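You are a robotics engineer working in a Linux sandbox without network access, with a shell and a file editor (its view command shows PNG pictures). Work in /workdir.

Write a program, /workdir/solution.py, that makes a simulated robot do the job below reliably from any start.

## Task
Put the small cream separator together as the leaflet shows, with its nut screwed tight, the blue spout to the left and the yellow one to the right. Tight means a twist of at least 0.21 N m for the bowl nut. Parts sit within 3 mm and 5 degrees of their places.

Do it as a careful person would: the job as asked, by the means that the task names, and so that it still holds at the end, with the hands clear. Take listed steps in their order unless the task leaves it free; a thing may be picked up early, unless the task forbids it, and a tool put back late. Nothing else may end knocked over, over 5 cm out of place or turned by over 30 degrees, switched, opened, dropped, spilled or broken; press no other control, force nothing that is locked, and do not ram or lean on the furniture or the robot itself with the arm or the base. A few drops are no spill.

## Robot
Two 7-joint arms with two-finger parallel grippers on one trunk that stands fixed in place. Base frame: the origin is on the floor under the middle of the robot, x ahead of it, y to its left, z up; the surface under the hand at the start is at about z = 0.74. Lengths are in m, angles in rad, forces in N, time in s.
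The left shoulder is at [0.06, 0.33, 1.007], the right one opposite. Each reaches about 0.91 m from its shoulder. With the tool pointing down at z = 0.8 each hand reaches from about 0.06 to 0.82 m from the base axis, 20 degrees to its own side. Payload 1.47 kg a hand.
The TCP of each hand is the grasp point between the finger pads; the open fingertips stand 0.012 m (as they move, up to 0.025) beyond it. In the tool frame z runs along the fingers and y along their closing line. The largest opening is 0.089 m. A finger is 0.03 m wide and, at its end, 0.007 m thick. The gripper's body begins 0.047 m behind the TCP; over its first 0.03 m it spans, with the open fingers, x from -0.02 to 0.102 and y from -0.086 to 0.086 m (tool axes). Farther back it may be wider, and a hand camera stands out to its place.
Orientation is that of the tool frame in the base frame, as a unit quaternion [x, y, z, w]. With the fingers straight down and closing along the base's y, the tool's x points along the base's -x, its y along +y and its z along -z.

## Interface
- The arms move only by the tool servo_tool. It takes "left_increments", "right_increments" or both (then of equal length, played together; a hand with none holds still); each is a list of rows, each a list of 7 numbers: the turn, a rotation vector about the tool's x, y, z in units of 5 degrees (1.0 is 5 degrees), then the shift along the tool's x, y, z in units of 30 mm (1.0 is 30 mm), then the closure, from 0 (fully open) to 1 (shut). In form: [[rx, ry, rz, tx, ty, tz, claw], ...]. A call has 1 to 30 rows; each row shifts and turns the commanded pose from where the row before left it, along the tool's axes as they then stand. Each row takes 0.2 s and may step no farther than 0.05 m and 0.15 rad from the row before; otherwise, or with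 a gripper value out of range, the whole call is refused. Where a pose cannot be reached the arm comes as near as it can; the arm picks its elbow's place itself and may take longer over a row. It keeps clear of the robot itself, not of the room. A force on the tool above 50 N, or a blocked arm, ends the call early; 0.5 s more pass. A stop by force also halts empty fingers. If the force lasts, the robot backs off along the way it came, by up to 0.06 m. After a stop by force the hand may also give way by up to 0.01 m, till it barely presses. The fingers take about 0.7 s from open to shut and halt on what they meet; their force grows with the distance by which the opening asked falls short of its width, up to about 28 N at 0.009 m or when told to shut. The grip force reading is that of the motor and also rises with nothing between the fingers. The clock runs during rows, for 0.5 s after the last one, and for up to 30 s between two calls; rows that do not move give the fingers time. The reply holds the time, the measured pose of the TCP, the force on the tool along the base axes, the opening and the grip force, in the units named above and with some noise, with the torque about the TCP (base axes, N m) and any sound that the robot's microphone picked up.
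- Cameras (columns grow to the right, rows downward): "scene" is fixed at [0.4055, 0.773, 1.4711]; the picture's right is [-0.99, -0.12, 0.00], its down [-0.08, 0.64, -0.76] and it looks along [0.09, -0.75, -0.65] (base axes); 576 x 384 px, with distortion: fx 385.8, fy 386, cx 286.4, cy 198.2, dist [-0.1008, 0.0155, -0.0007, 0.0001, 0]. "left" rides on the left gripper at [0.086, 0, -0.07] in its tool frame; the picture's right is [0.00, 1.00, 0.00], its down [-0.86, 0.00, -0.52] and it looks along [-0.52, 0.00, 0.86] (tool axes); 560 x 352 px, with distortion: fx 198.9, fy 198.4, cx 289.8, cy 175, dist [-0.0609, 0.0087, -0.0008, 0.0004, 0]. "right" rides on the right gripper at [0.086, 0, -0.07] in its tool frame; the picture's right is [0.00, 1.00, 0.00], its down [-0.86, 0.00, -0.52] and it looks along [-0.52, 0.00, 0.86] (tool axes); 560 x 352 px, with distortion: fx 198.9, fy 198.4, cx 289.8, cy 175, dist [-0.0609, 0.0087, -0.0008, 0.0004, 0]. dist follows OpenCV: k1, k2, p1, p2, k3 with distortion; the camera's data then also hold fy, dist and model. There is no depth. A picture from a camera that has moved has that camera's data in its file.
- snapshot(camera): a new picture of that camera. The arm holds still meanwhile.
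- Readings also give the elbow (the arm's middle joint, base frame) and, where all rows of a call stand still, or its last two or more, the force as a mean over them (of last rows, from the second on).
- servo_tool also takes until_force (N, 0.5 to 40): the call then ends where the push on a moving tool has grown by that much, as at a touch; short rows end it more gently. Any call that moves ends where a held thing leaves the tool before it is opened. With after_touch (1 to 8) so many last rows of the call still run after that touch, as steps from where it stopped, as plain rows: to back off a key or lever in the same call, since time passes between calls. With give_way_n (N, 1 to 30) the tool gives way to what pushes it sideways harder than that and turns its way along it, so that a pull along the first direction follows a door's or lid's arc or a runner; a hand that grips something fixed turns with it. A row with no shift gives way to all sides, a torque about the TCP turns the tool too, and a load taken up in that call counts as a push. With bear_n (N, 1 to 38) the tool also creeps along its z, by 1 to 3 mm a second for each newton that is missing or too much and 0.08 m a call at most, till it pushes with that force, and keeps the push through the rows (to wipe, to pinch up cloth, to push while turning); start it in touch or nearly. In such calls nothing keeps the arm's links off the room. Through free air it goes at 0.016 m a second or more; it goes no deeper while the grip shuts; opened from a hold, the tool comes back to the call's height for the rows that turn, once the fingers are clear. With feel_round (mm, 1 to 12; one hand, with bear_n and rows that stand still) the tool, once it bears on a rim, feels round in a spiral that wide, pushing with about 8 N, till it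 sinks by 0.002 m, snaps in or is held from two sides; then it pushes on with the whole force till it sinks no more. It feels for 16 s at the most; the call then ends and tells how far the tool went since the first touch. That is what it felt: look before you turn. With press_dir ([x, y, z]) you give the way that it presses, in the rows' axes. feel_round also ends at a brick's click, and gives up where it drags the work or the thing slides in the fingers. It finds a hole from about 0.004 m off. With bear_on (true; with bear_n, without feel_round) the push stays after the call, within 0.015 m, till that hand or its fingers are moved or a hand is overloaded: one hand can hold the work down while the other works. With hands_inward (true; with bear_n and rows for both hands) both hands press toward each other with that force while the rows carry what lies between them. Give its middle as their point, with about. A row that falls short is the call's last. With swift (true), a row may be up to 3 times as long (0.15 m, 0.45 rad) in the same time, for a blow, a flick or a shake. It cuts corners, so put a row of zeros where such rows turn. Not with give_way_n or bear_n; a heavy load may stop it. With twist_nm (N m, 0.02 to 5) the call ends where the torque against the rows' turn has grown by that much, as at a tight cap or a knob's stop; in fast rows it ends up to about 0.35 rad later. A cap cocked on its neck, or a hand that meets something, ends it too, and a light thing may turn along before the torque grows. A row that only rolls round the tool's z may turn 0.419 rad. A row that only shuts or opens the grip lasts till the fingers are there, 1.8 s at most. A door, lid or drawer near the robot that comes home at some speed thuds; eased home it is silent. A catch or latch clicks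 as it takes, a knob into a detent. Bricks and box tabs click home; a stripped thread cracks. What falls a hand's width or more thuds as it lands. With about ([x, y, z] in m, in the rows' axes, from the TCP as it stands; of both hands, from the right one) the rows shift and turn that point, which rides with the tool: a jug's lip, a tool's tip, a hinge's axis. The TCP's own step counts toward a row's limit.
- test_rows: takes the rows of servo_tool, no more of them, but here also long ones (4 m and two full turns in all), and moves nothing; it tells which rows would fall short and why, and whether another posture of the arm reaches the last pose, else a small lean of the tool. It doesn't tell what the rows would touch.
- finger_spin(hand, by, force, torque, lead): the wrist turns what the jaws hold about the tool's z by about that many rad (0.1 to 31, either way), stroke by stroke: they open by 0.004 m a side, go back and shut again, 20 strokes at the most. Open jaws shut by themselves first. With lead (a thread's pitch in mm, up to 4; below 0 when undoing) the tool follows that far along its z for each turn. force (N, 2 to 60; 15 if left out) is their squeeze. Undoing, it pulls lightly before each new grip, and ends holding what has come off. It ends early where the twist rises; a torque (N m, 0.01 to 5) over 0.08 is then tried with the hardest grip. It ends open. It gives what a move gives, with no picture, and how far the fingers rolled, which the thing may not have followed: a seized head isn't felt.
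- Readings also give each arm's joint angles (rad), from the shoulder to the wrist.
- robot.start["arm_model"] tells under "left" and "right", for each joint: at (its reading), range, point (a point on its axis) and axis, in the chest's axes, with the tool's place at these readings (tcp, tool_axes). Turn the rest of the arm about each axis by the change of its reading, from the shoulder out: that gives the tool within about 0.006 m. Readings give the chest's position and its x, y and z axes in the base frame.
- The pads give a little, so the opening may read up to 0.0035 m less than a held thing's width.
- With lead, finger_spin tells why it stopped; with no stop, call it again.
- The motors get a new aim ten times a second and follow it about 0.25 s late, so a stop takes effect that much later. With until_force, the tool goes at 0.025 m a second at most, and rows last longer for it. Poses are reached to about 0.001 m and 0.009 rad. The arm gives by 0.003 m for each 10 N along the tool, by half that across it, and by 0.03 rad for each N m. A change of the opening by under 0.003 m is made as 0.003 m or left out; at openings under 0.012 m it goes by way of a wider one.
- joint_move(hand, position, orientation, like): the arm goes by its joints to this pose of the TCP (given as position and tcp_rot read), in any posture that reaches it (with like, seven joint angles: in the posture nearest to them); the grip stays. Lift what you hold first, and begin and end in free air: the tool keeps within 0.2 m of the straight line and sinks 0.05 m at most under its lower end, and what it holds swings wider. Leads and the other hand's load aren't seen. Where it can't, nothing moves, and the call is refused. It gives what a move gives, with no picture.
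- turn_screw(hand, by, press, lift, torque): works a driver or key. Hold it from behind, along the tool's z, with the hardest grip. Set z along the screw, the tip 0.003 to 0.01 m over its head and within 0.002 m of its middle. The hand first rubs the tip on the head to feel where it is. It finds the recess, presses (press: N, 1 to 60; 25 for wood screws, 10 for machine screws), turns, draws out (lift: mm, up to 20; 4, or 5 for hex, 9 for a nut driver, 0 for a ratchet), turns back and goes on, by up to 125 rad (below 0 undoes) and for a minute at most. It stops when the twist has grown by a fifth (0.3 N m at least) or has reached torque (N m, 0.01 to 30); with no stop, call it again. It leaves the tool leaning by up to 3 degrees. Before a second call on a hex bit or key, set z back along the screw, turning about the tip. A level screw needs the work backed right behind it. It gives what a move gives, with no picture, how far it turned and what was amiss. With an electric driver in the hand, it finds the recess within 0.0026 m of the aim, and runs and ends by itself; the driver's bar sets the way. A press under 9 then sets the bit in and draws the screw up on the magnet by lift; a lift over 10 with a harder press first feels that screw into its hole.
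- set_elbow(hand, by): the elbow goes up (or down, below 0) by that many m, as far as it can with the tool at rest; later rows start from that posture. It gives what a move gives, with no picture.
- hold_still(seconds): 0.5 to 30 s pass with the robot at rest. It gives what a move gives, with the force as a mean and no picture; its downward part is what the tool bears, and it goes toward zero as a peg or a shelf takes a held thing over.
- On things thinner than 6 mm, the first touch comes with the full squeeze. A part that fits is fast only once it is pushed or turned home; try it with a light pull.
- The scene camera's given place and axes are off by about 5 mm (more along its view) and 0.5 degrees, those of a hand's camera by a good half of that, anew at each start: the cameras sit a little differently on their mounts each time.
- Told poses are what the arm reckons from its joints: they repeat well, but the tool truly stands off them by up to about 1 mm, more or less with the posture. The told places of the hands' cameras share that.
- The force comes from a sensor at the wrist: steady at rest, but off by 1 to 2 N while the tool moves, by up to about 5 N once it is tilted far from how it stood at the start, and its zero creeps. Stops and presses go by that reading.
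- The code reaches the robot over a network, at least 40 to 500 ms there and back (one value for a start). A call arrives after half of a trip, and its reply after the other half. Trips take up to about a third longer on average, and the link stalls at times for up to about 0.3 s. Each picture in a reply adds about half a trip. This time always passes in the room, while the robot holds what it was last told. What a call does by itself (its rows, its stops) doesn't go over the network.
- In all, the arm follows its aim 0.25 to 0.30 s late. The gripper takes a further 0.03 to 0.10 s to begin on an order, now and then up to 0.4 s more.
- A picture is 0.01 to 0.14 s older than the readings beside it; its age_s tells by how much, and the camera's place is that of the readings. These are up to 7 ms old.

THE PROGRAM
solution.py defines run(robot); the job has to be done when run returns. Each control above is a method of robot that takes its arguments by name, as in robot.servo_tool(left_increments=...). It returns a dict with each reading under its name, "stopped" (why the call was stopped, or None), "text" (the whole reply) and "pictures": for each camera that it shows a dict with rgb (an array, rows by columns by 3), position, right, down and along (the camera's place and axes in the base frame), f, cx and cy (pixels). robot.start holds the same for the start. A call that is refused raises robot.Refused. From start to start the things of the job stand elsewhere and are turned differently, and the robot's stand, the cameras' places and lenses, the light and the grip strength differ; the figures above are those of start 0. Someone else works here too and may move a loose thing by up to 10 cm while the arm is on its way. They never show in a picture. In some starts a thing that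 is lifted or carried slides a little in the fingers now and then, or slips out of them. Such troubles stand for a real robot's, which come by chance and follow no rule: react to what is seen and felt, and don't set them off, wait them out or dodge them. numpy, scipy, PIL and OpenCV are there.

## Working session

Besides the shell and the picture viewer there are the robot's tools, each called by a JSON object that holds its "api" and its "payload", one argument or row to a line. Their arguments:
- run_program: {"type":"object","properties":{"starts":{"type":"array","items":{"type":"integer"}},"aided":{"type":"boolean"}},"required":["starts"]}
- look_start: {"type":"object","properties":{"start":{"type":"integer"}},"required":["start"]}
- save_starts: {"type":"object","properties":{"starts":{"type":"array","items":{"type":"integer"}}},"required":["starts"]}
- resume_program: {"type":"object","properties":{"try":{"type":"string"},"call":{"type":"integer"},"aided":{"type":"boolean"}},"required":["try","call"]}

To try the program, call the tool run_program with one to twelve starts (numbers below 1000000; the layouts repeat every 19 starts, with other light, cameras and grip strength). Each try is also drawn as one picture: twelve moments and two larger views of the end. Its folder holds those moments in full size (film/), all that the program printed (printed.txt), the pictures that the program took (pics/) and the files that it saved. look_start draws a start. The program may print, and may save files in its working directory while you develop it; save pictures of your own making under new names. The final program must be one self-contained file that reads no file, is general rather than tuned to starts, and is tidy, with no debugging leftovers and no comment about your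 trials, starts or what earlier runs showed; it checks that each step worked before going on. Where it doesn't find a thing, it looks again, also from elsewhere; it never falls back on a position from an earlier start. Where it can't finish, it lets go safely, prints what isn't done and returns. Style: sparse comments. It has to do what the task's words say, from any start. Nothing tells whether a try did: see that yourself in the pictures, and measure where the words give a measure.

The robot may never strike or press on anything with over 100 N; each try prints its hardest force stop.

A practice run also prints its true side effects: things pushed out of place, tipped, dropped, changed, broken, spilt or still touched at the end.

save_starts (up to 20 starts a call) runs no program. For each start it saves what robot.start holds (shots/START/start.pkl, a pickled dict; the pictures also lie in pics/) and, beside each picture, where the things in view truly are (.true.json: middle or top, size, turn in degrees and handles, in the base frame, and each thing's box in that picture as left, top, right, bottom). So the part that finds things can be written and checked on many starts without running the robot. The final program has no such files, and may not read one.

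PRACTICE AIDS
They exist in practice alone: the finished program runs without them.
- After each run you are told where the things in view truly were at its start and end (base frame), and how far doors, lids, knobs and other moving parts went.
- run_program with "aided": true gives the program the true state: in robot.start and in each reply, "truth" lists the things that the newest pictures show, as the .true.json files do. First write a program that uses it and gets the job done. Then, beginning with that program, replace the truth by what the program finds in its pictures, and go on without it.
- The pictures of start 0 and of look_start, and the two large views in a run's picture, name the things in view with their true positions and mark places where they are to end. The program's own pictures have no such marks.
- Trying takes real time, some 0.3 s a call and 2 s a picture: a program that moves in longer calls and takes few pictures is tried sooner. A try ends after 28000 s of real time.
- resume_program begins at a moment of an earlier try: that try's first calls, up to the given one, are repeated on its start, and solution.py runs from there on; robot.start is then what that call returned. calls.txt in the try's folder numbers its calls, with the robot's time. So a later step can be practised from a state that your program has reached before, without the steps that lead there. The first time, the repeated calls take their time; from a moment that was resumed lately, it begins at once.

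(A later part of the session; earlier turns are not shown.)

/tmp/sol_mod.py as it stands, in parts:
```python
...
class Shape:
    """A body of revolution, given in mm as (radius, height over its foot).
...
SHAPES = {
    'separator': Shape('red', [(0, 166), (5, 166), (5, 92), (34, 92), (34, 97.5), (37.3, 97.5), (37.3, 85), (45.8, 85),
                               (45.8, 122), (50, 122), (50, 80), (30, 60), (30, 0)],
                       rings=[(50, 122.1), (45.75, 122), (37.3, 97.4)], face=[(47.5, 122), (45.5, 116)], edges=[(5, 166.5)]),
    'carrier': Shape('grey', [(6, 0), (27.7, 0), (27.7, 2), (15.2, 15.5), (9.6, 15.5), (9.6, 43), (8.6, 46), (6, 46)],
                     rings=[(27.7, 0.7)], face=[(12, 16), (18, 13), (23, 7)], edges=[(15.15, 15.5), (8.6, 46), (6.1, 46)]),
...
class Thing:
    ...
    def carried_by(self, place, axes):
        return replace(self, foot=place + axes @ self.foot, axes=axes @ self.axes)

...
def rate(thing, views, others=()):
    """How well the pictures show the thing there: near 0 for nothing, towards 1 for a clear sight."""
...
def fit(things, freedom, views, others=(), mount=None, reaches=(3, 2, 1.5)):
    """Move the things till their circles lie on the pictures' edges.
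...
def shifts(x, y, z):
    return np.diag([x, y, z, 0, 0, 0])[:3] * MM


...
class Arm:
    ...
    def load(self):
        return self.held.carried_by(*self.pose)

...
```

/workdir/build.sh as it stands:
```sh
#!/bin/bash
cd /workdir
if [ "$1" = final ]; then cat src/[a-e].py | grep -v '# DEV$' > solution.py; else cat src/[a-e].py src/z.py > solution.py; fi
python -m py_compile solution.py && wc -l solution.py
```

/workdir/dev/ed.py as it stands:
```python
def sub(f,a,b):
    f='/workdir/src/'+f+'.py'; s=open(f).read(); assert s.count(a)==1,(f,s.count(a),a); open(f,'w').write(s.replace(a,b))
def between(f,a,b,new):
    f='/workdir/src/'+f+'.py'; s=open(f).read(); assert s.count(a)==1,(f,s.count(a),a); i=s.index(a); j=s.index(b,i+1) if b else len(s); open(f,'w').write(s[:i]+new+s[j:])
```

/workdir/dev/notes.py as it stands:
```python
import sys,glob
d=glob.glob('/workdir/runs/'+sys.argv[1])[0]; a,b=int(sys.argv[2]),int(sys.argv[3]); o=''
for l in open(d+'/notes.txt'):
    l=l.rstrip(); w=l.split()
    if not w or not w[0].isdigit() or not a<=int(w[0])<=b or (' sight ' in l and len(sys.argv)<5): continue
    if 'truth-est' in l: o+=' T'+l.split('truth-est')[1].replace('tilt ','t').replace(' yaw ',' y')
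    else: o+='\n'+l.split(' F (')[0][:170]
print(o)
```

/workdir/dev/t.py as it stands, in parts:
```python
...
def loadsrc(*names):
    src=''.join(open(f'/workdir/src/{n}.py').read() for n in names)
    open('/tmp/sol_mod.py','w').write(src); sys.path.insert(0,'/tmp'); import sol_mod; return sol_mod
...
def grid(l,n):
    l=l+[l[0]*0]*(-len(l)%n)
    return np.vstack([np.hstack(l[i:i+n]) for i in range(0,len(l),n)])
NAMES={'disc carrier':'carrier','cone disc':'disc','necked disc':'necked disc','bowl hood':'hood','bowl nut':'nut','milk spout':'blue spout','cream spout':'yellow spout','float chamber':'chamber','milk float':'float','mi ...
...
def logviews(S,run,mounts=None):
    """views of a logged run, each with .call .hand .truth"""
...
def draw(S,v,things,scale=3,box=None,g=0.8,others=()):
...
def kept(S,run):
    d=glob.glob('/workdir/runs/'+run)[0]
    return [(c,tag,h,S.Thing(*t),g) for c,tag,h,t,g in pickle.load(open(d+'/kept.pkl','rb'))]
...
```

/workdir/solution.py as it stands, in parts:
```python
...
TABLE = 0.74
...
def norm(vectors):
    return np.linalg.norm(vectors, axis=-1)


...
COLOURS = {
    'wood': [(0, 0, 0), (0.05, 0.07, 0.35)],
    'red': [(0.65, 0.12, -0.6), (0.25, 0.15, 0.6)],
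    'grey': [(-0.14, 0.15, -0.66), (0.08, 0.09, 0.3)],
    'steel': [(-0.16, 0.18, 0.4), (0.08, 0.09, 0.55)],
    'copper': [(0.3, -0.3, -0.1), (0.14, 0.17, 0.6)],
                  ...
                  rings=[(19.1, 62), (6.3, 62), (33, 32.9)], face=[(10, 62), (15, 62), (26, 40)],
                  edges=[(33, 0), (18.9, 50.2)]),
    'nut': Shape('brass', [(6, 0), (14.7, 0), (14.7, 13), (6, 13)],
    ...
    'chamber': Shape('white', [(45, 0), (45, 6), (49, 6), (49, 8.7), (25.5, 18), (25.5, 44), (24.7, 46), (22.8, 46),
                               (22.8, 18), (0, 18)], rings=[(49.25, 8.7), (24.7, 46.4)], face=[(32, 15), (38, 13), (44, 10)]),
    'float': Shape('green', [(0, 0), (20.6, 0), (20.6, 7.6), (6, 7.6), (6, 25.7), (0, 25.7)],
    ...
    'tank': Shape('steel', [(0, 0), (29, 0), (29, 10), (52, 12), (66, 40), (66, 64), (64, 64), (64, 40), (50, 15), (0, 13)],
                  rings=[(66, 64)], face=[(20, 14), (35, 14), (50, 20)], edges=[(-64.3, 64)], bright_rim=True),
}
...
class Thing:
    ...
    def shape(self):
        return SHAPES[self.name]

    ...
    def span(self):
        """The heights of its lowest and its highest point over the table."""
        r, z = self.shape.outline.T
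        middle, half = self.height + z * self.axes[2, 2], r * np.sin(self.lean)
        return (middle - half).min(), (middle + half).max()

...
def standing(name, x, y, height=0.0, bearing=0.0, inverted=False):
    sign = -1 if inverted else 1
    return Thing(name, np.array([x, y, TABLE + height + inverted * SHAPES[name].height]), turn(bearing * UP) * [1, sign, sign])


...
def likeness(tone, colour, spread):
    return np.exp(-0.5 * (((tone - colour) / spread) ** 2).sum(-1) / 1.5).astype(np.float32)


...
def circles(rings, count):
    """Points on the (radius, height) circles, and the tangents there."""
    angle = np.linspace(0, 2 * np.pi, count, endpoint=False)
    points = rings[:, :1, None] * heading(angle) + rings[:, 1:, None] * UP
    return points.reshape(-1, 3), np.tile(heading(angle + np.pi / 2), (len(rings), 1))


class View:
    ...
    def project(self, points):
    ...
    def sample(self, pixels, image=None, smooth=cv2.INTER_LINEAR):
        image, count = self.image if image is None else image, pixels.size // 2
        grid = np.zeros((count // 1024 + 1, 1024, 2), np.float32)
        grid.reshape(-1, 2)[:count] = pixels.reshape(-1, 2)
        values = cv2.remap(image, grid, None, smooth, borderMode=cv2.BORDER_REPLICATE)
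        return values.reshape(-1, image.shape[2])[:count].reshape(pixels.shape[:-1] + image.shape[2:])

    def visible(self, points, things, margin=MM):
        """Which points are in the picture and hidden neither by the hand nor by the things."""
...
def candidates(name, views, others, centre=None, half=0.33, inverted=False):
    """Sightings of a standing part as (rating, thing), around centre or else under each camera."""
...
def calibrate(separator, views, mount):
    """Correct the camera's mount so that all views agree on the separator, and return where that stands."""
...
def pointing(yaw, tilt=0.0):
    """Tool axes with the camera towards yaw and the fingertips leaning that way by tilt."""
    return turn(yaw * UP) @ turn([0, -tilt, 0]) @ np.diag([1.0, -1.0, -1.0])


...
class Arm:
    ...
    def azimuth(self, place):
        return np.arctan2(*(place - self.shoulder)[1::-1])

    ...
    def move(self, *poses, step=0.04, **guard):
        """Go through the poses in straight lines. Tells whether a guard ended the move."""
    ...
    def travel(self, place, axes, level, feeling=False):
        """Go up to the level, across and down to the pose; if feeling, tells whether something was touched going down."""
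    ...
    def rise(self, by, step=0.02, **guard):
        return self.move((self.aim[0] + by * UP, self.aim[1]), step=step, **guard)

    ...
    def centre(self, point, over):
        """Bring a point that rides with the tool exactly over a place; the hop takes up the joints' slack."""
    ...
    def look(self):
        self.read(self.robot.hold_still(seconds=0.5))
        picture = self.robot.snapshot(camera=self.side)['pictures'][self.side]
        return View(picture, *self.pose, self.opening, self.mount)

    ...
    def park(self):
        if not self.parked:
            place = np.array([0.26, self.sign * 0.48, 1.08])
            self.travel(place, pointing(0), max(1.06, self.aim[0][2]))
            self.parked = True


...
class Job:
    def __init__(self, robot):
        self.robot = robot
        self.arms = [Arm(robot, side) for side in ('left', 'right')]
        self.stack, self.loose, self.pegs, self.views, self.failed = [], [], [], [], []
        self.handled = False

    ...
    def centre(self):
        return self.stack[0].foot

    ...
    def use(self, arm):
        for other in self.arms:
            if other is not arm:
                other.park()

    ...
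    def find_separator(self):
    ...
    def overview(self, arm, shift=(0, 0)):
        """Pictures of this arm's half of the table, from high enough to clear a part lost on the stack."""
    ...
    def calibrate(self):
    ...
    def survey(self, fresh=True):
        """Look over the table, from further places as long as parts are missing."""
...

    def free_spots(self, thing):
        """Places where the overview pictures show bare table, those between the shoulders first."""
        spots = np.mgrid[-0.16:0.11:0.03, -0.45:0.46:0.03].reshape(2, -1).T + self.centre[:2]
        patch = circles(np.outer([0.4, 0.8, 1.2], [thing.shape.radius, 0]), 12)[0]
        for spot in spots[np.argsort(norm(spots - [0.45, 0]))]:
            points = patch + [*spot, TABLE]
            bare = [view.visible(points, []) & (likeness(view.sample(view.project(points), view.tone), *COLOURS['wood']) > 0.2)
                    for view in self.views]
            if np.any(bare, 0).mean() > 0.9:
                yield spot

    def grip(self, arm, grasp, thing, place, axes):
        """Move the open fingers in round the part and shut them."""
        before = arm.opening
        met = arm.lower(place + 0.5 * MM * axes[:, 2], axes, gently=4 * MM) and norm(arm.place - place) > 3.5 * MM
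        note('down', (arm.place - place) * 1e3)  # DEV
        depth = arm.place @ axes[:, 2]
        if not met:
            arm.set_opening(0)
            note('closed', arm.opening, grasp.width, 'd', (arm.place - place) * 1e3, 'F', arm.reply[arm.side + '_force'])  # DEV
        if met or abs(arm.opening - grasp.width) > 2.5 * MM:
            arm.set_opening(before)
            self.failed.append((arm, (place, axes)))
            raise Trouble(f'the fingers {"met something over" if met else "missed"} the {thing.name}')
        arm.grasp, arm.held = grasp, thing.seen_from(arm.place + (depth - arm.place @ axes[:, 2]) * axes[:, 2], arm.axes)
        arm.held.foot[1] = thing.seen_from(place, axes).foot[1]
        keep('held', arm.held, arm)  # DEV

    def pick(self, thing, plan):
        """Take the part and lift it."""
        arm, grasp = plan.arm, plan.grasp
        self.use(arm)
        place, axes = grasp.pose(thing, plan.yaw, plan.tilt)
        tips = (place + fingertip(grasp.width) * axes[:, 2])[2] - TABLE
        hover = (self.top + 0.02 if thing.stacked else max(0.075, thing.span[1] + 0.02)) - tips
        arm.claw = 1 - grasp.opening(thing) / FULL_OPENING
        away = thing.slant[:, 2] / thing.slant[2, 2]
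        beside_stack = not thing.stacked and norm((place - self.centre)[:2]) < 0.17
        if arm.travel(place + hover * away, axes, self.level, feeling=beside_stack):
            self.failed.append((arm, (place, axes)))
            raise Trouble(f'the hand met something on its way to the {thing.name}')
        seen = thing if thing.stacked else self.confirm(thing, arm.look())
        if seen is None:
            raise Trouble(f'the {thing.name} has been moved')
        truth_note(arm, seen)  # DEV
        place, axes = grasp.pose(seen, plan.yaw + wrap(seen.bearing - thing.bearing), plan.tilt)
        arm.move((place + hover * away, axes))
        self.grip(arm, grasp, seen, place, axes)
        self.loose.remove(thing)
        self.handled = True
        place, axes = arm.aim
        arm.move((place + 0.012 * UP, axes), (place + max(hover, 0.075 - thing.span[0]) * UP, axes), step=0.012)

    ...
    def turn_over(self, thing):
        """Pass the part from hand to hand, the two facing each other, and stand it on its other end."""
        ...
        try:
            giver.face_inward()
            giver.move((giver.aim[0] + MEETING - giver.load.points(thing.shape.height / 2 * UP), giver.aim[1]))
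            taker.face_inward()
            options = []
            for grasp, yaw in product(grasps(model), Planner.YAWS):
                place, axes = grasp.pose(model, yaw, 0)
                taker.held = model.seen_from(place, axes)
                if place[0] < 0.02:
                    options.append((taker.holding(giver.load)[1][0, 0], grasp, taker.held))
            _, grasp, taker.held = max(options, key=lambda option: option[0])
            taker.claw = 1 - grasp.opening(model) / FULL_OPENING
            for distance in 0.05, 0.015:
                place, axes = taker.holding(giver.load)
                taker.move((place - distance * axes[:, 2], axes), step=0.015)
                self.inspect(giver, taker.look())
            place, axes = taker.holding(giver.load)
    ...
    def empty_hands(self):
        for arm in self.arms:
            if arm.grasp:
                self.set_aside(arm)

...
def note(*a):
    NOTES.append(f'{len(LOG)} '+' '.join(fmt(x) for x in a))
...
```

View /tmp/o.png

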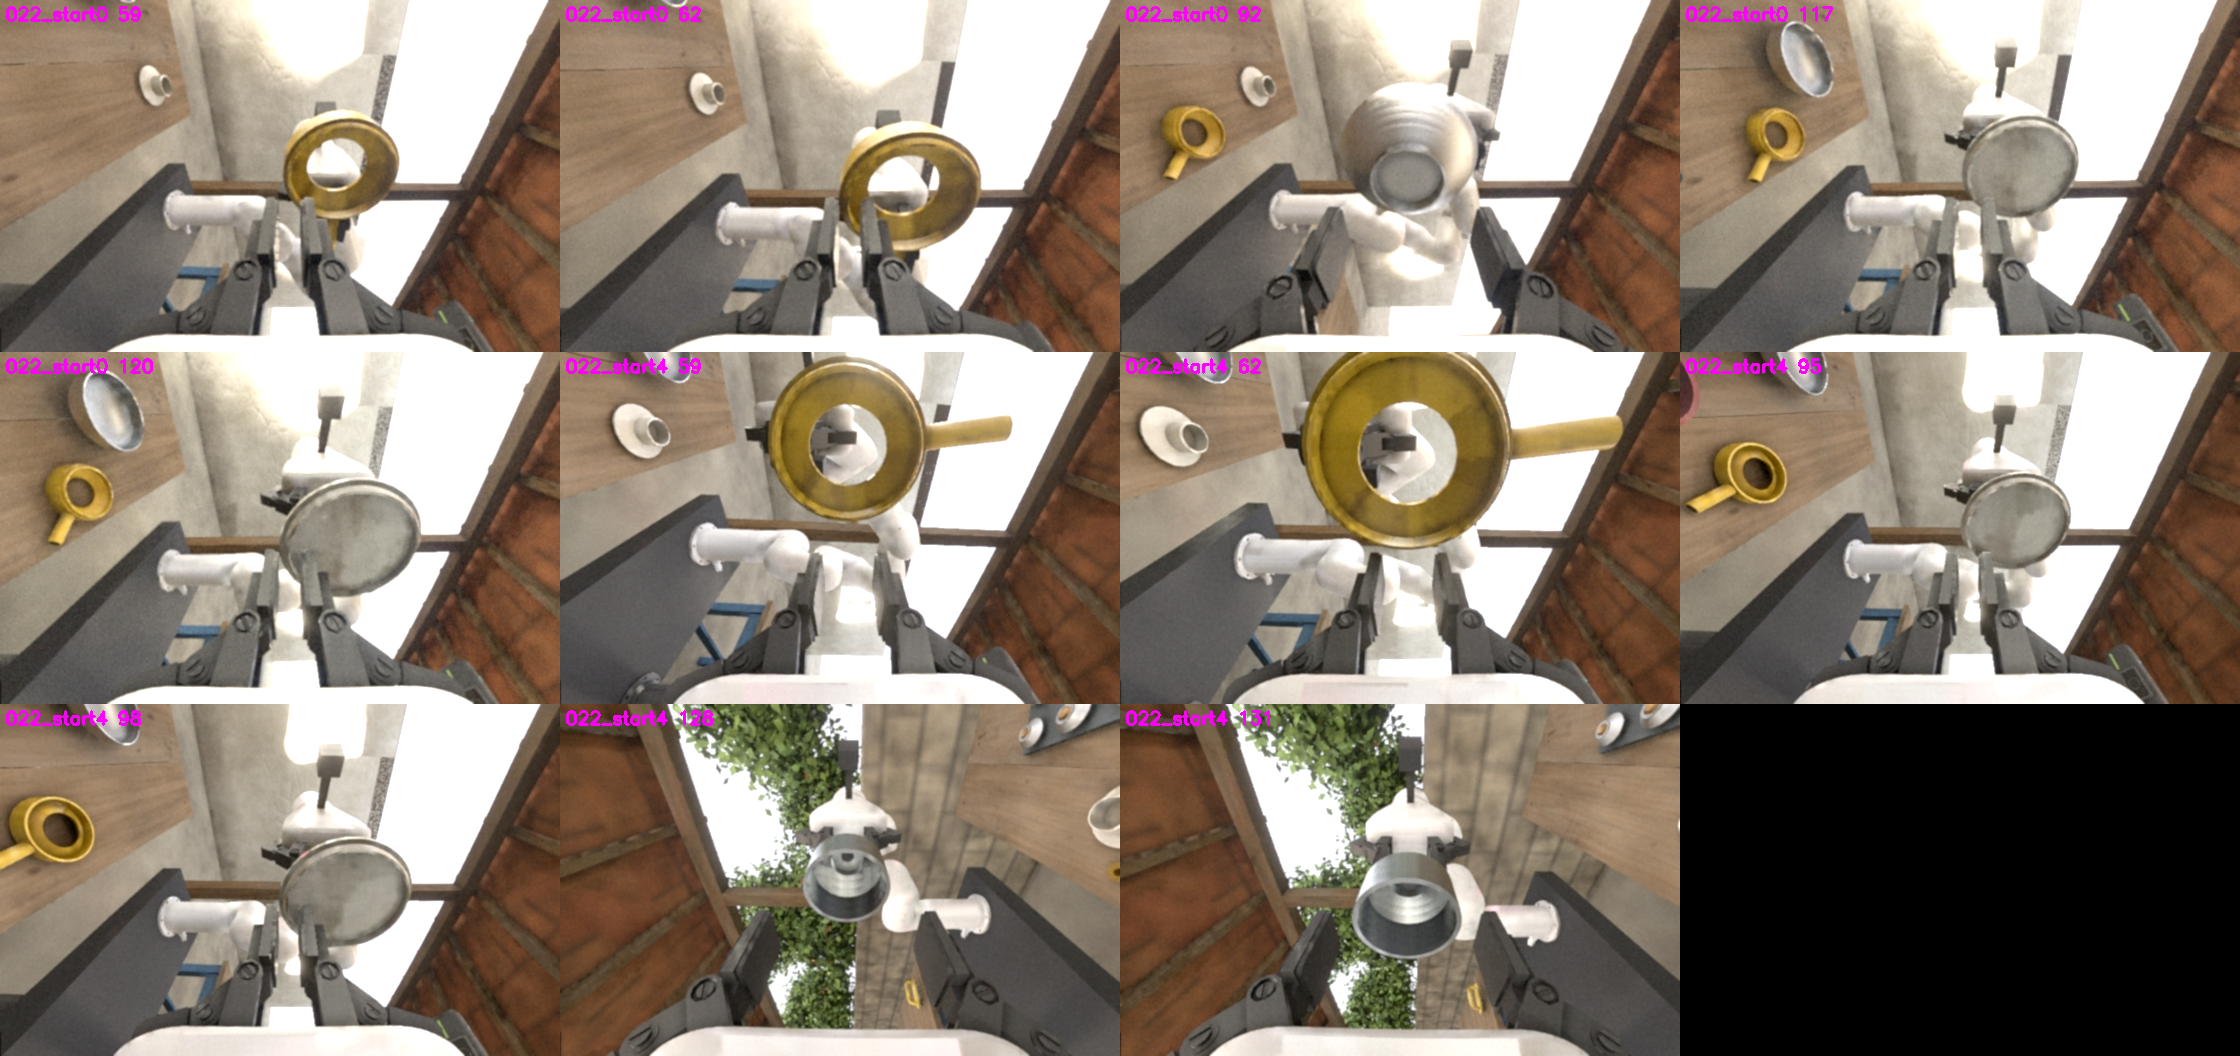

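```bash
cd /workdir && cat > /tmp/v4.py <<'EOF'
import sys; sys.path.insert(0,'/workdir/dev')
from t import *
S=loadsrc(*'abcde')
U={'tank':dict(rings=[(29,0),(25.5,0),(66,64)],face=[(12,6),(40,12),(55,20)],edges=[(29,9)]),
   'chamber':dict(rings=[(45,0),(42,0),(49.1,6)],face=[(10,6),(25,6),(35,6)]),
   'hood':dict(rings=[(33,0),(30,0)],face=[(25,38),(31.5,0)],edges=[(33,33)])}
cols={'tank':'steel','chamber':'white','hood':'steel'}
ims=[]
for run,call,name in [('022_start0',92,'tank'),('022_start0',120,'chamber'),('022_start4',98,'chamber'),('022_start4',131,'hood')]:
    sh=S.SHAPES[name]; sh.under=S.Shape(cols[name],sh.outline*1e3,**U[name])
    st,L=pickle.load(open(f'/workdir/runs/{run}/log.pkl','rb'))
    v=[v for v in logviews(S,run) if v.call==call][0]
    k=[k for k in kept(S,run) if k[0]<call][-1]; r=L[call-2][2]; h=k[2]
    t=k[3].carried_by(np.array(r[h+'_position']),S.Rotation.from_quat(r[h+'_tcp_rot']).as_matrix())
    t2=S.fit([t],[S.shifts(1,1,1)],[v])[0]; print(name,(t2.foot-t.foot)*1e3,S.rate(t2,[v]))
    ims.append(draw(S,v,[t2],5,(t.foot,170,170),g=1.2))
cv2.imwrite('/tmp/o.png',grid(ims,2))
EOF
python /tmp/v4.py
```

```text
tank [0.4249 0.1115 1.0963] 0.26595745312978164
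chamber [-0.2441  1.4183  0.0296] 0.27902486455859704
chamber [-0.323  -1.514  -0.3133] 0.23335081760685386
hood [0.3475 0.7752 0.7879] 0.5177357010147786
```

View /tmp/o.png

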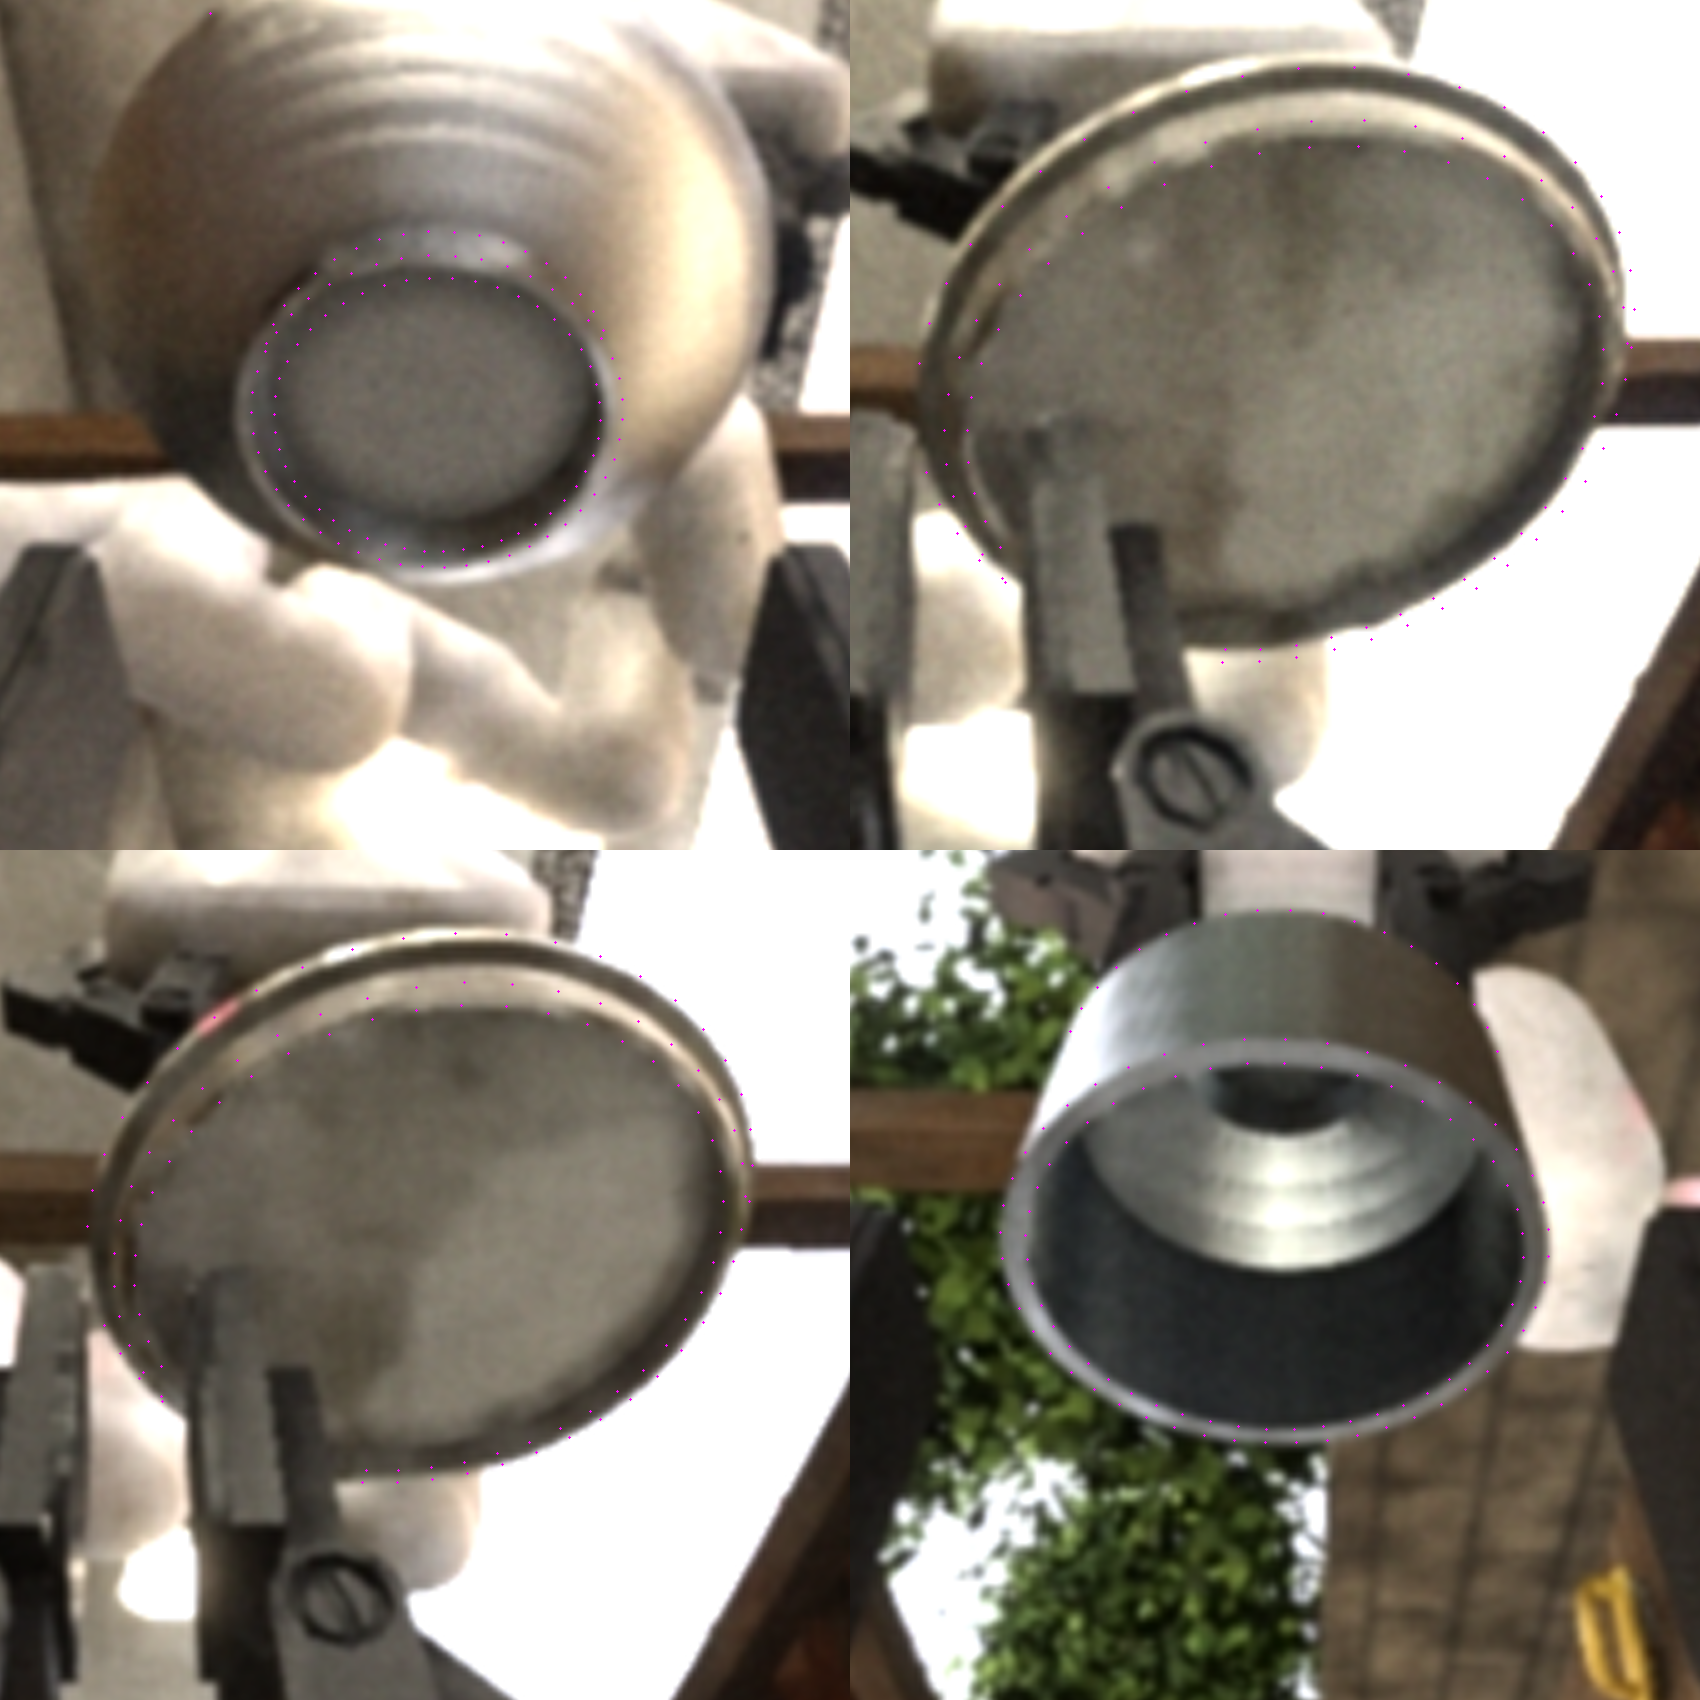

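```bash
cd /workdir && cat > /tmp/e7.py <<'EOF'
import sys; sys.path.insert(0,'/workdir/dev')
from ed import *
sub('a',"edges=[(33, 0), (18.9, 50.2)]),","edges=[(33, 0), (18.9, 50.2)],\n                  under=dict(rings=[(33, 0), (30, 0)], face=[(25, 38), (31.5, 0)], edges=[(33, 33)])),")
sub('a',"(22.8, 18), (0, 18)], rings=[(49.25, 8.7), (24.7, 46.4)], face=[(32, 15), (38, 13), (44, 10)]),",
 "(22.8, 18), (0, 18), (0, 6), (42, 6), (42, 0)],\n                     rings=[(49.25, 8.7), (24.7, 46.4)], face=[(32, 15), (38, 13), (44, 10)],\n                     under=dict(rings=[(45, 0), (42, 0), (49.1, 6)], face=[(10, 6), (25, 6), (35, 6)])),")
sub('a',"edges=[(-64.3, 64)], bright_rim=True),","edges=[(-64.3, 64)], bright_rim=True,\n                  under=dict(rings=[(29, 0), (26, 0), (66.2, 64)], face=[(12, 0), (40, 11), (55, 18)])),")
sub('e',"if place[0] < 0.02:","if not grasp.ahead and place[0] < 0.02:")
EOF
python /tmp/e7.py && ./build.sh && cat > dev/fliptest.py <<'EOF'

def real_run(robot):
    job = Job(robot)
    job.find_separator(); job.calibrate(); job.survey(fresh=False)
    job.inspect = lambda arm, view: None
    for name in TEST:
        try:
            thing = next(t for t in job.loose if t.name == name)
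            note('TURN', name)
            job.turn_over(thing)
            note('DONE', job.loose[-1].foot, [(t['name'], t['centre'], t['tilt']) for t in TRUTH[0] if t.get('tilt')])
        except (Trouble, LookupError) as t:
            note('TROUBLE', t); job.empty_hands()
    job.views = [view for arm in sorted(job.arms, key=lambda arm: arm.parked) for view in job.overview(arm)]
    for thing in job.loose:
        if thing.inverted:
            arm = job.arms[int(thing.foot[1] < 0)]; job.use(arm)
            arm.travel(np.r_[thing.foot[:2], job.level], pointing(arm.azimuth(thing.foot)), job.level)
            arm.move((np.r_[thing.foot[:2], TABLE + 0.11], arm.aim[1]))
            arm.look(); note('LOOKED', thing.name, thing.foot)
            arm.rise(0.1)
    for arm in job.arms: arm.park()
TEST = ['tank', 'chamber', 'hood', 'blue spout']
EOF
cat dev/fliptest.py >> solution.py; python -m py_compile solution.py
```

```text
1396 solution.py
```

{"api": "run_program", "payload": {
  "starts": [1,4],
  "aided": true
}}

```text
start 1: the program ran to its end; ended at 171 s after 69 calls; force stops 0; side effects: cs tank is still touched; picture: runs/023_start1/film.png
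truly, at the start (base frame, m): disc carrier middle [0.371, 0.095, 0.763], turned 4.0 degrees; cone disc middle [0.406, 0.373, 0.776], turned -79.0 degrees; cone disc middle [0.421, 0.29, 0.776], turned -79.0 degrees; cone disc middle [0.437, 0.206, 0.776], turned -79.0 degrees; cone disc middle [0.489, 0.389, 0.776], turned -79.0 degrees; cone disc middle [0.505, 0.305, 0.776], turned -79.0 degrees; necked disc middle [0.521, 0.222, 0.783], turned -79.0 degrees; bowl hood middle [0.645, 0.117, 0.771], turned 180.0 degrees; milk spout middle [0.612, -0.118, 0.754], turned 154.0 degrees; cream spout middle [0.38, -0.172, 0.754], turned 116.0 degrees; float chamber middle [0.402, -0.477, 0.763], turned 114.0 degrees; milk float middle [0.317, 0.222, 0.753], turned -145.0 degrees; milk tank middle [0.567, -0.294, 0.772], turned 8.0 degrees; bowl nut middle [0.295, 0.071, 0.746], turned 148.0 degrees; drying board middle [0.463, 0.298, 0.764], turned -79.0 degrees; small separator crank middle [0.565, 0.0, 0.771], turned to 0.0 degrees (shut 0.0, open 360.0)
truly, at the end (base frame, m): disc carrier middle [0.371, 0.095, 0.763], turned 4.0 degrees; cone disc middle [0.406, 0.373, 0.776], turned -79.0 degrees; cone disc middle [0.421, 0.29, 0.776], turned -79.0 degrees; cone disc middle [0.437, 0.206, 0.776], turned -79.0 degrees; cone disc middle [0.489, 0.389, 0.776], turned -79.0 degrees; cone disc middle [0.505, 0.305, 0.776], turned -79.0 degrees; necked disc middle [0.521, 0.222, 0.783], turned -79.0 degrees; bowl hood middle [0.645, 0.117, 0.771], turned 180.0 degrees; milk spout middle [0.612, -0.118, 0.754], turned 154.0 degrees; cream spout middle [0.38, -0.172, 0.754], turned 116.0 degrees; float chamber middle [0.402, -0.477, 0.763], turned 114.0 degrees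; milk float middle [0.317, 0.222, 0.753], turned -145.0 degrees; milk tank middle [0.401, 0.169, 1.118], turned 0.0 degrees; bowl nut middle [0.295, 0.071, 0.746], turned 148.0 degrees; drying board middle [0.463, 0.298, 0.764], turned -79.0 degrees
truly, parts that move: small separator crank turns from 0 (shut) to 360 (open) degrees: 0 at the start, 0 to 0 on the way, 0 at the end
handling of the above exception, another exception occurred:

Traceback (most recent call last):
  File "solution.py", line 1389, in run
    try: real_run(Logged(robot))
         ~~~~~~~~^^^^^^^^^^^^^^^
  File "solution.py", line 1409, in real_run
    note('TROUBLE', t); job.empty_hands()
                        ~~~~~~~~~~~~~~~^^
  File "solution.py", line 1319, in empty_hands
    self.set_aside(arm)
    ~~~~~~~~~~~~~~^^^^^
  File "solution.py", line 1171, in set_aside
    raise LookupError(f'there is no room to put the {arm.held.name} down')
LookupError: there is no room to put the tank down

troubles ['69 TROUBLE there is no room to put the tank down', '69 Traceback (most recent call last):\n  File "solution.py", line 1406, in real_run\n    job']

start 4: the program ran to its end; ended at 354 s after 176 calls; force stops 0; side effects: none; picture: runs/023_start4/film.png
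truly, at the start (base frame, m): disc carrier middle [0.706, 0.096, 0.763], turned -13.0 degrees; cone disc middle [0.548, 0.351, 0.776], turned -75.0 degrees; cone disc middle [0.57, 0.269, 0.776], turned -75.0 degrees; cone disc middle [0.591, 0.187, 0.776], turned -75.0 degrees; cone disc middle [0.63, 0.373, 0.776], turned -75.0 degrees; cone disc middle [0.652, 0.291, 0.776], turned -75.0 degrees; necked disc middle [0.673, 0.208, 0.783], turned -75.0 degrees; bowl hood middle [0.438, 0.256, 0.771], turned -159.0 degrees; milk spout middle [0.657, -0.163, 0.754], turned 32.0 degrees; cream spout middle [0.494, -0.153, 0.754], turned 88.0 degrees; float chamber middle [0.375, -0.273, 0.763], turned -93.0 degrees; milk float middle [0.384, 0.02, 0.753], turned 166.0 degrees; milk tank middle [0.53, -0.34, 0.772], turned -9.0 degrees; bowl nut middle [0.353, 0.086, 0.746], turned 3.0 degrees; small separator crank middle [0.615, 0.0, 0.771], turned to 0.0 degrees (shut 0.0, open 360.0)
truly, at the end (base frame, m): 
truly, parts that move: small separator crank turns from 0 (shut) to 360 (open) degrees: 0 at the start, 0 to 0 on the way, 0 at the end
troubles ['45 TROUBLE the tank has been moved']
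```

```bash
cd /workdir && cat > /tmp/e8.py <<'EOF'
import sys; sys.path.insert(0,'/workdir/dev')
from ed import *
sub('e',"        self.stack, self.loose, self.pegs, self.views, self.failed = [], [], [], [], []","        self.stack, self.loose, self.taken, self.pegs, self.views, self.failed = [], [], [], [], [], []")
between('e',"    def free_spots(","    def grip(",'''    def free_spots(self, thing):
        """Places where the overview pictures show bare table or a part since taken, those between the shoulders first."""
        spots = np.mgrid[-0.16:0.11:0.03, -0.45:0.46:0.03].reshape(2, -1).T + self.centre[:2]
        patch = circles(np.outer([0.4, 0.8, 1.2], [thing.shape.radius, 0]), 12)[0]
        for spot in spots[np.argsort(norm(spots - [0.45, 0]))]:
            points = patch + [*spot, TABLE]
            bare = [view.visible(points, []) & (likeness(view.sample(view.project(points), view.tone), *COLOURS['wood']) > 0.2)
                    for view in self.views]
            bare += [norm((points - gone.foot)[:, :2]) < gone.shape.radius + 0.015 for gone in self.taken]
            if np.any(bare, 0).mean() > 0.9:
                yield spot

''')
sub('e',"        self.handled = True\n","        self.taken += [thing] if thing.span[0] < 0.005 else []\n        self.handled = True\n")
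EOF
python /tmp/e8.py && ./build.sh && cat dev/fliptest.py >> solution.py && sed -i "s/^TEST = .*/TEST = ['tank', 'yellow spout']/" solution.py; python dev/notes.py 023_start4 42 200 | cut -c1-190 | grep -E "TURN|closed|DONE|TROUB|LOOKED|TEXT"
cat > /tmp/v5.py <<'EOF'
import sys; sys.path.insert(0,'/workdir/dev')
from t import *
S=loadsrc(*'abcde')
ims=[]
for run in sys.argv[1:]:
    V=logviews(S,run); N=[l.split() for l in open(f'/workdir/runs/{run}/notes.txt') if ' LOOKED ' in l]
    ov=V[-len(N)-4:-len(N)]
    sep=S.standing('separator',*[float(x) for x in [l for l in open(f'/workdir/runs/{run}/notes.txt') if 'calibrated' in l][0].split('[')[1].split()[:2]])
    for l,v in zip(N,V[-len(N):]):
        name=' '.join(l[2:-3])
        up=S.candidates(name,ov,[sep]); c=S.candidates(name,ov,[sep],inverted=True)
        print(run,name,'up',[(round(float(r),2),t.foot[:2].round(3).tolist()) for r,t in up[:2]],'inv',[(round(float(r),2),t.foot[:2].round(4).tolist()) for r,t in c[:4]],[t['centre'] for t in v.truth if NAMES.get(t['name'])==name])
        ctr=[t['centre'] for t in v.truth if NAMES.get(t['name'])==name][0]
        t=min(c,key=lambda p:S.norm(p[1].foot[:2]-ctr[:2]))[1]; t2=S.fit([t],[S.shifts(3,3,0)],[v])[0]; print('   close',t2.foot,S.rate(t2,[v]))
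        o=min(ov,key=lambda o:S.norm(o.place-t.foot))
        ims+= [draw(S,o,[t],3,(t.foot,170,170),g=1),draw(S,v,[t2],3,(t.foot,170,170),g=1)]
cv2.imwrite('/tmp/o.png',grid(ims,4))
EOF
python /tmp/v5.py 023_start4
```

```text
1398 solution.py
42 TURN tank
45 TROUBLE the tank has been moved
45 TURN chamber
52 closed 0.051 0.052 d [0.4 -0.1 -1.0]
69 closed 0.006 0.006 d [0.8 -0.6 0.3]
77 DONE [0.4 -0.1 0.8] ((float chamber (0.370 -0.120 0.763) 180))
77 TURN hood
84 closed 0.037 0.036 d [-0.2 -0.3 -0.4]
101 closed 0.065 0.066 d [0.0 0.1 0.3]
109 DONE [0.5 0.1 0.8] ((float chamber (0.370 -0.120 0.763) 180))
109 TURN blue spout
116 closed 0.005 0.005 d [0.5 0.3 -1.2]
133 closed 0.006 0.006 d [-0.0 -0.5 -0.4]
141 DONE [0.4 0.3 0.8] ((float chamber (0.370 -0.120 0.763) 180))
160 LOOKED chamber [0.4 -0.1 0.8]
167 LOOKED hood [0.5 0.1 0.8]
173 LOOKED blue spout [0.4 0.3 0.8]
023_start4 chamber up [(0.26, [0.874, 0.11]), (0.24, [0.871, 0.091])] inv [(0.64, [0.3707, -0.1196]), (0.18, [0.4437, -0.3803]), (0.17, [0.8403, 0.0587]), (0.17, [0.8398, 0.0807])] []Traceback (most recent call last):
  File "/tmp/v5.py", line 13, in <module>
    ctr=[t['centre'] for t in v.truth if NAMES.get(t['name'])==name][0]
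        ~~~~~~~~~~~~~~~~~~~~~~~~~~~~~~~~~~~~~~~~~~~~~~~~~~~~~~~~~~~~^^^
IndexError: list index out of range
```

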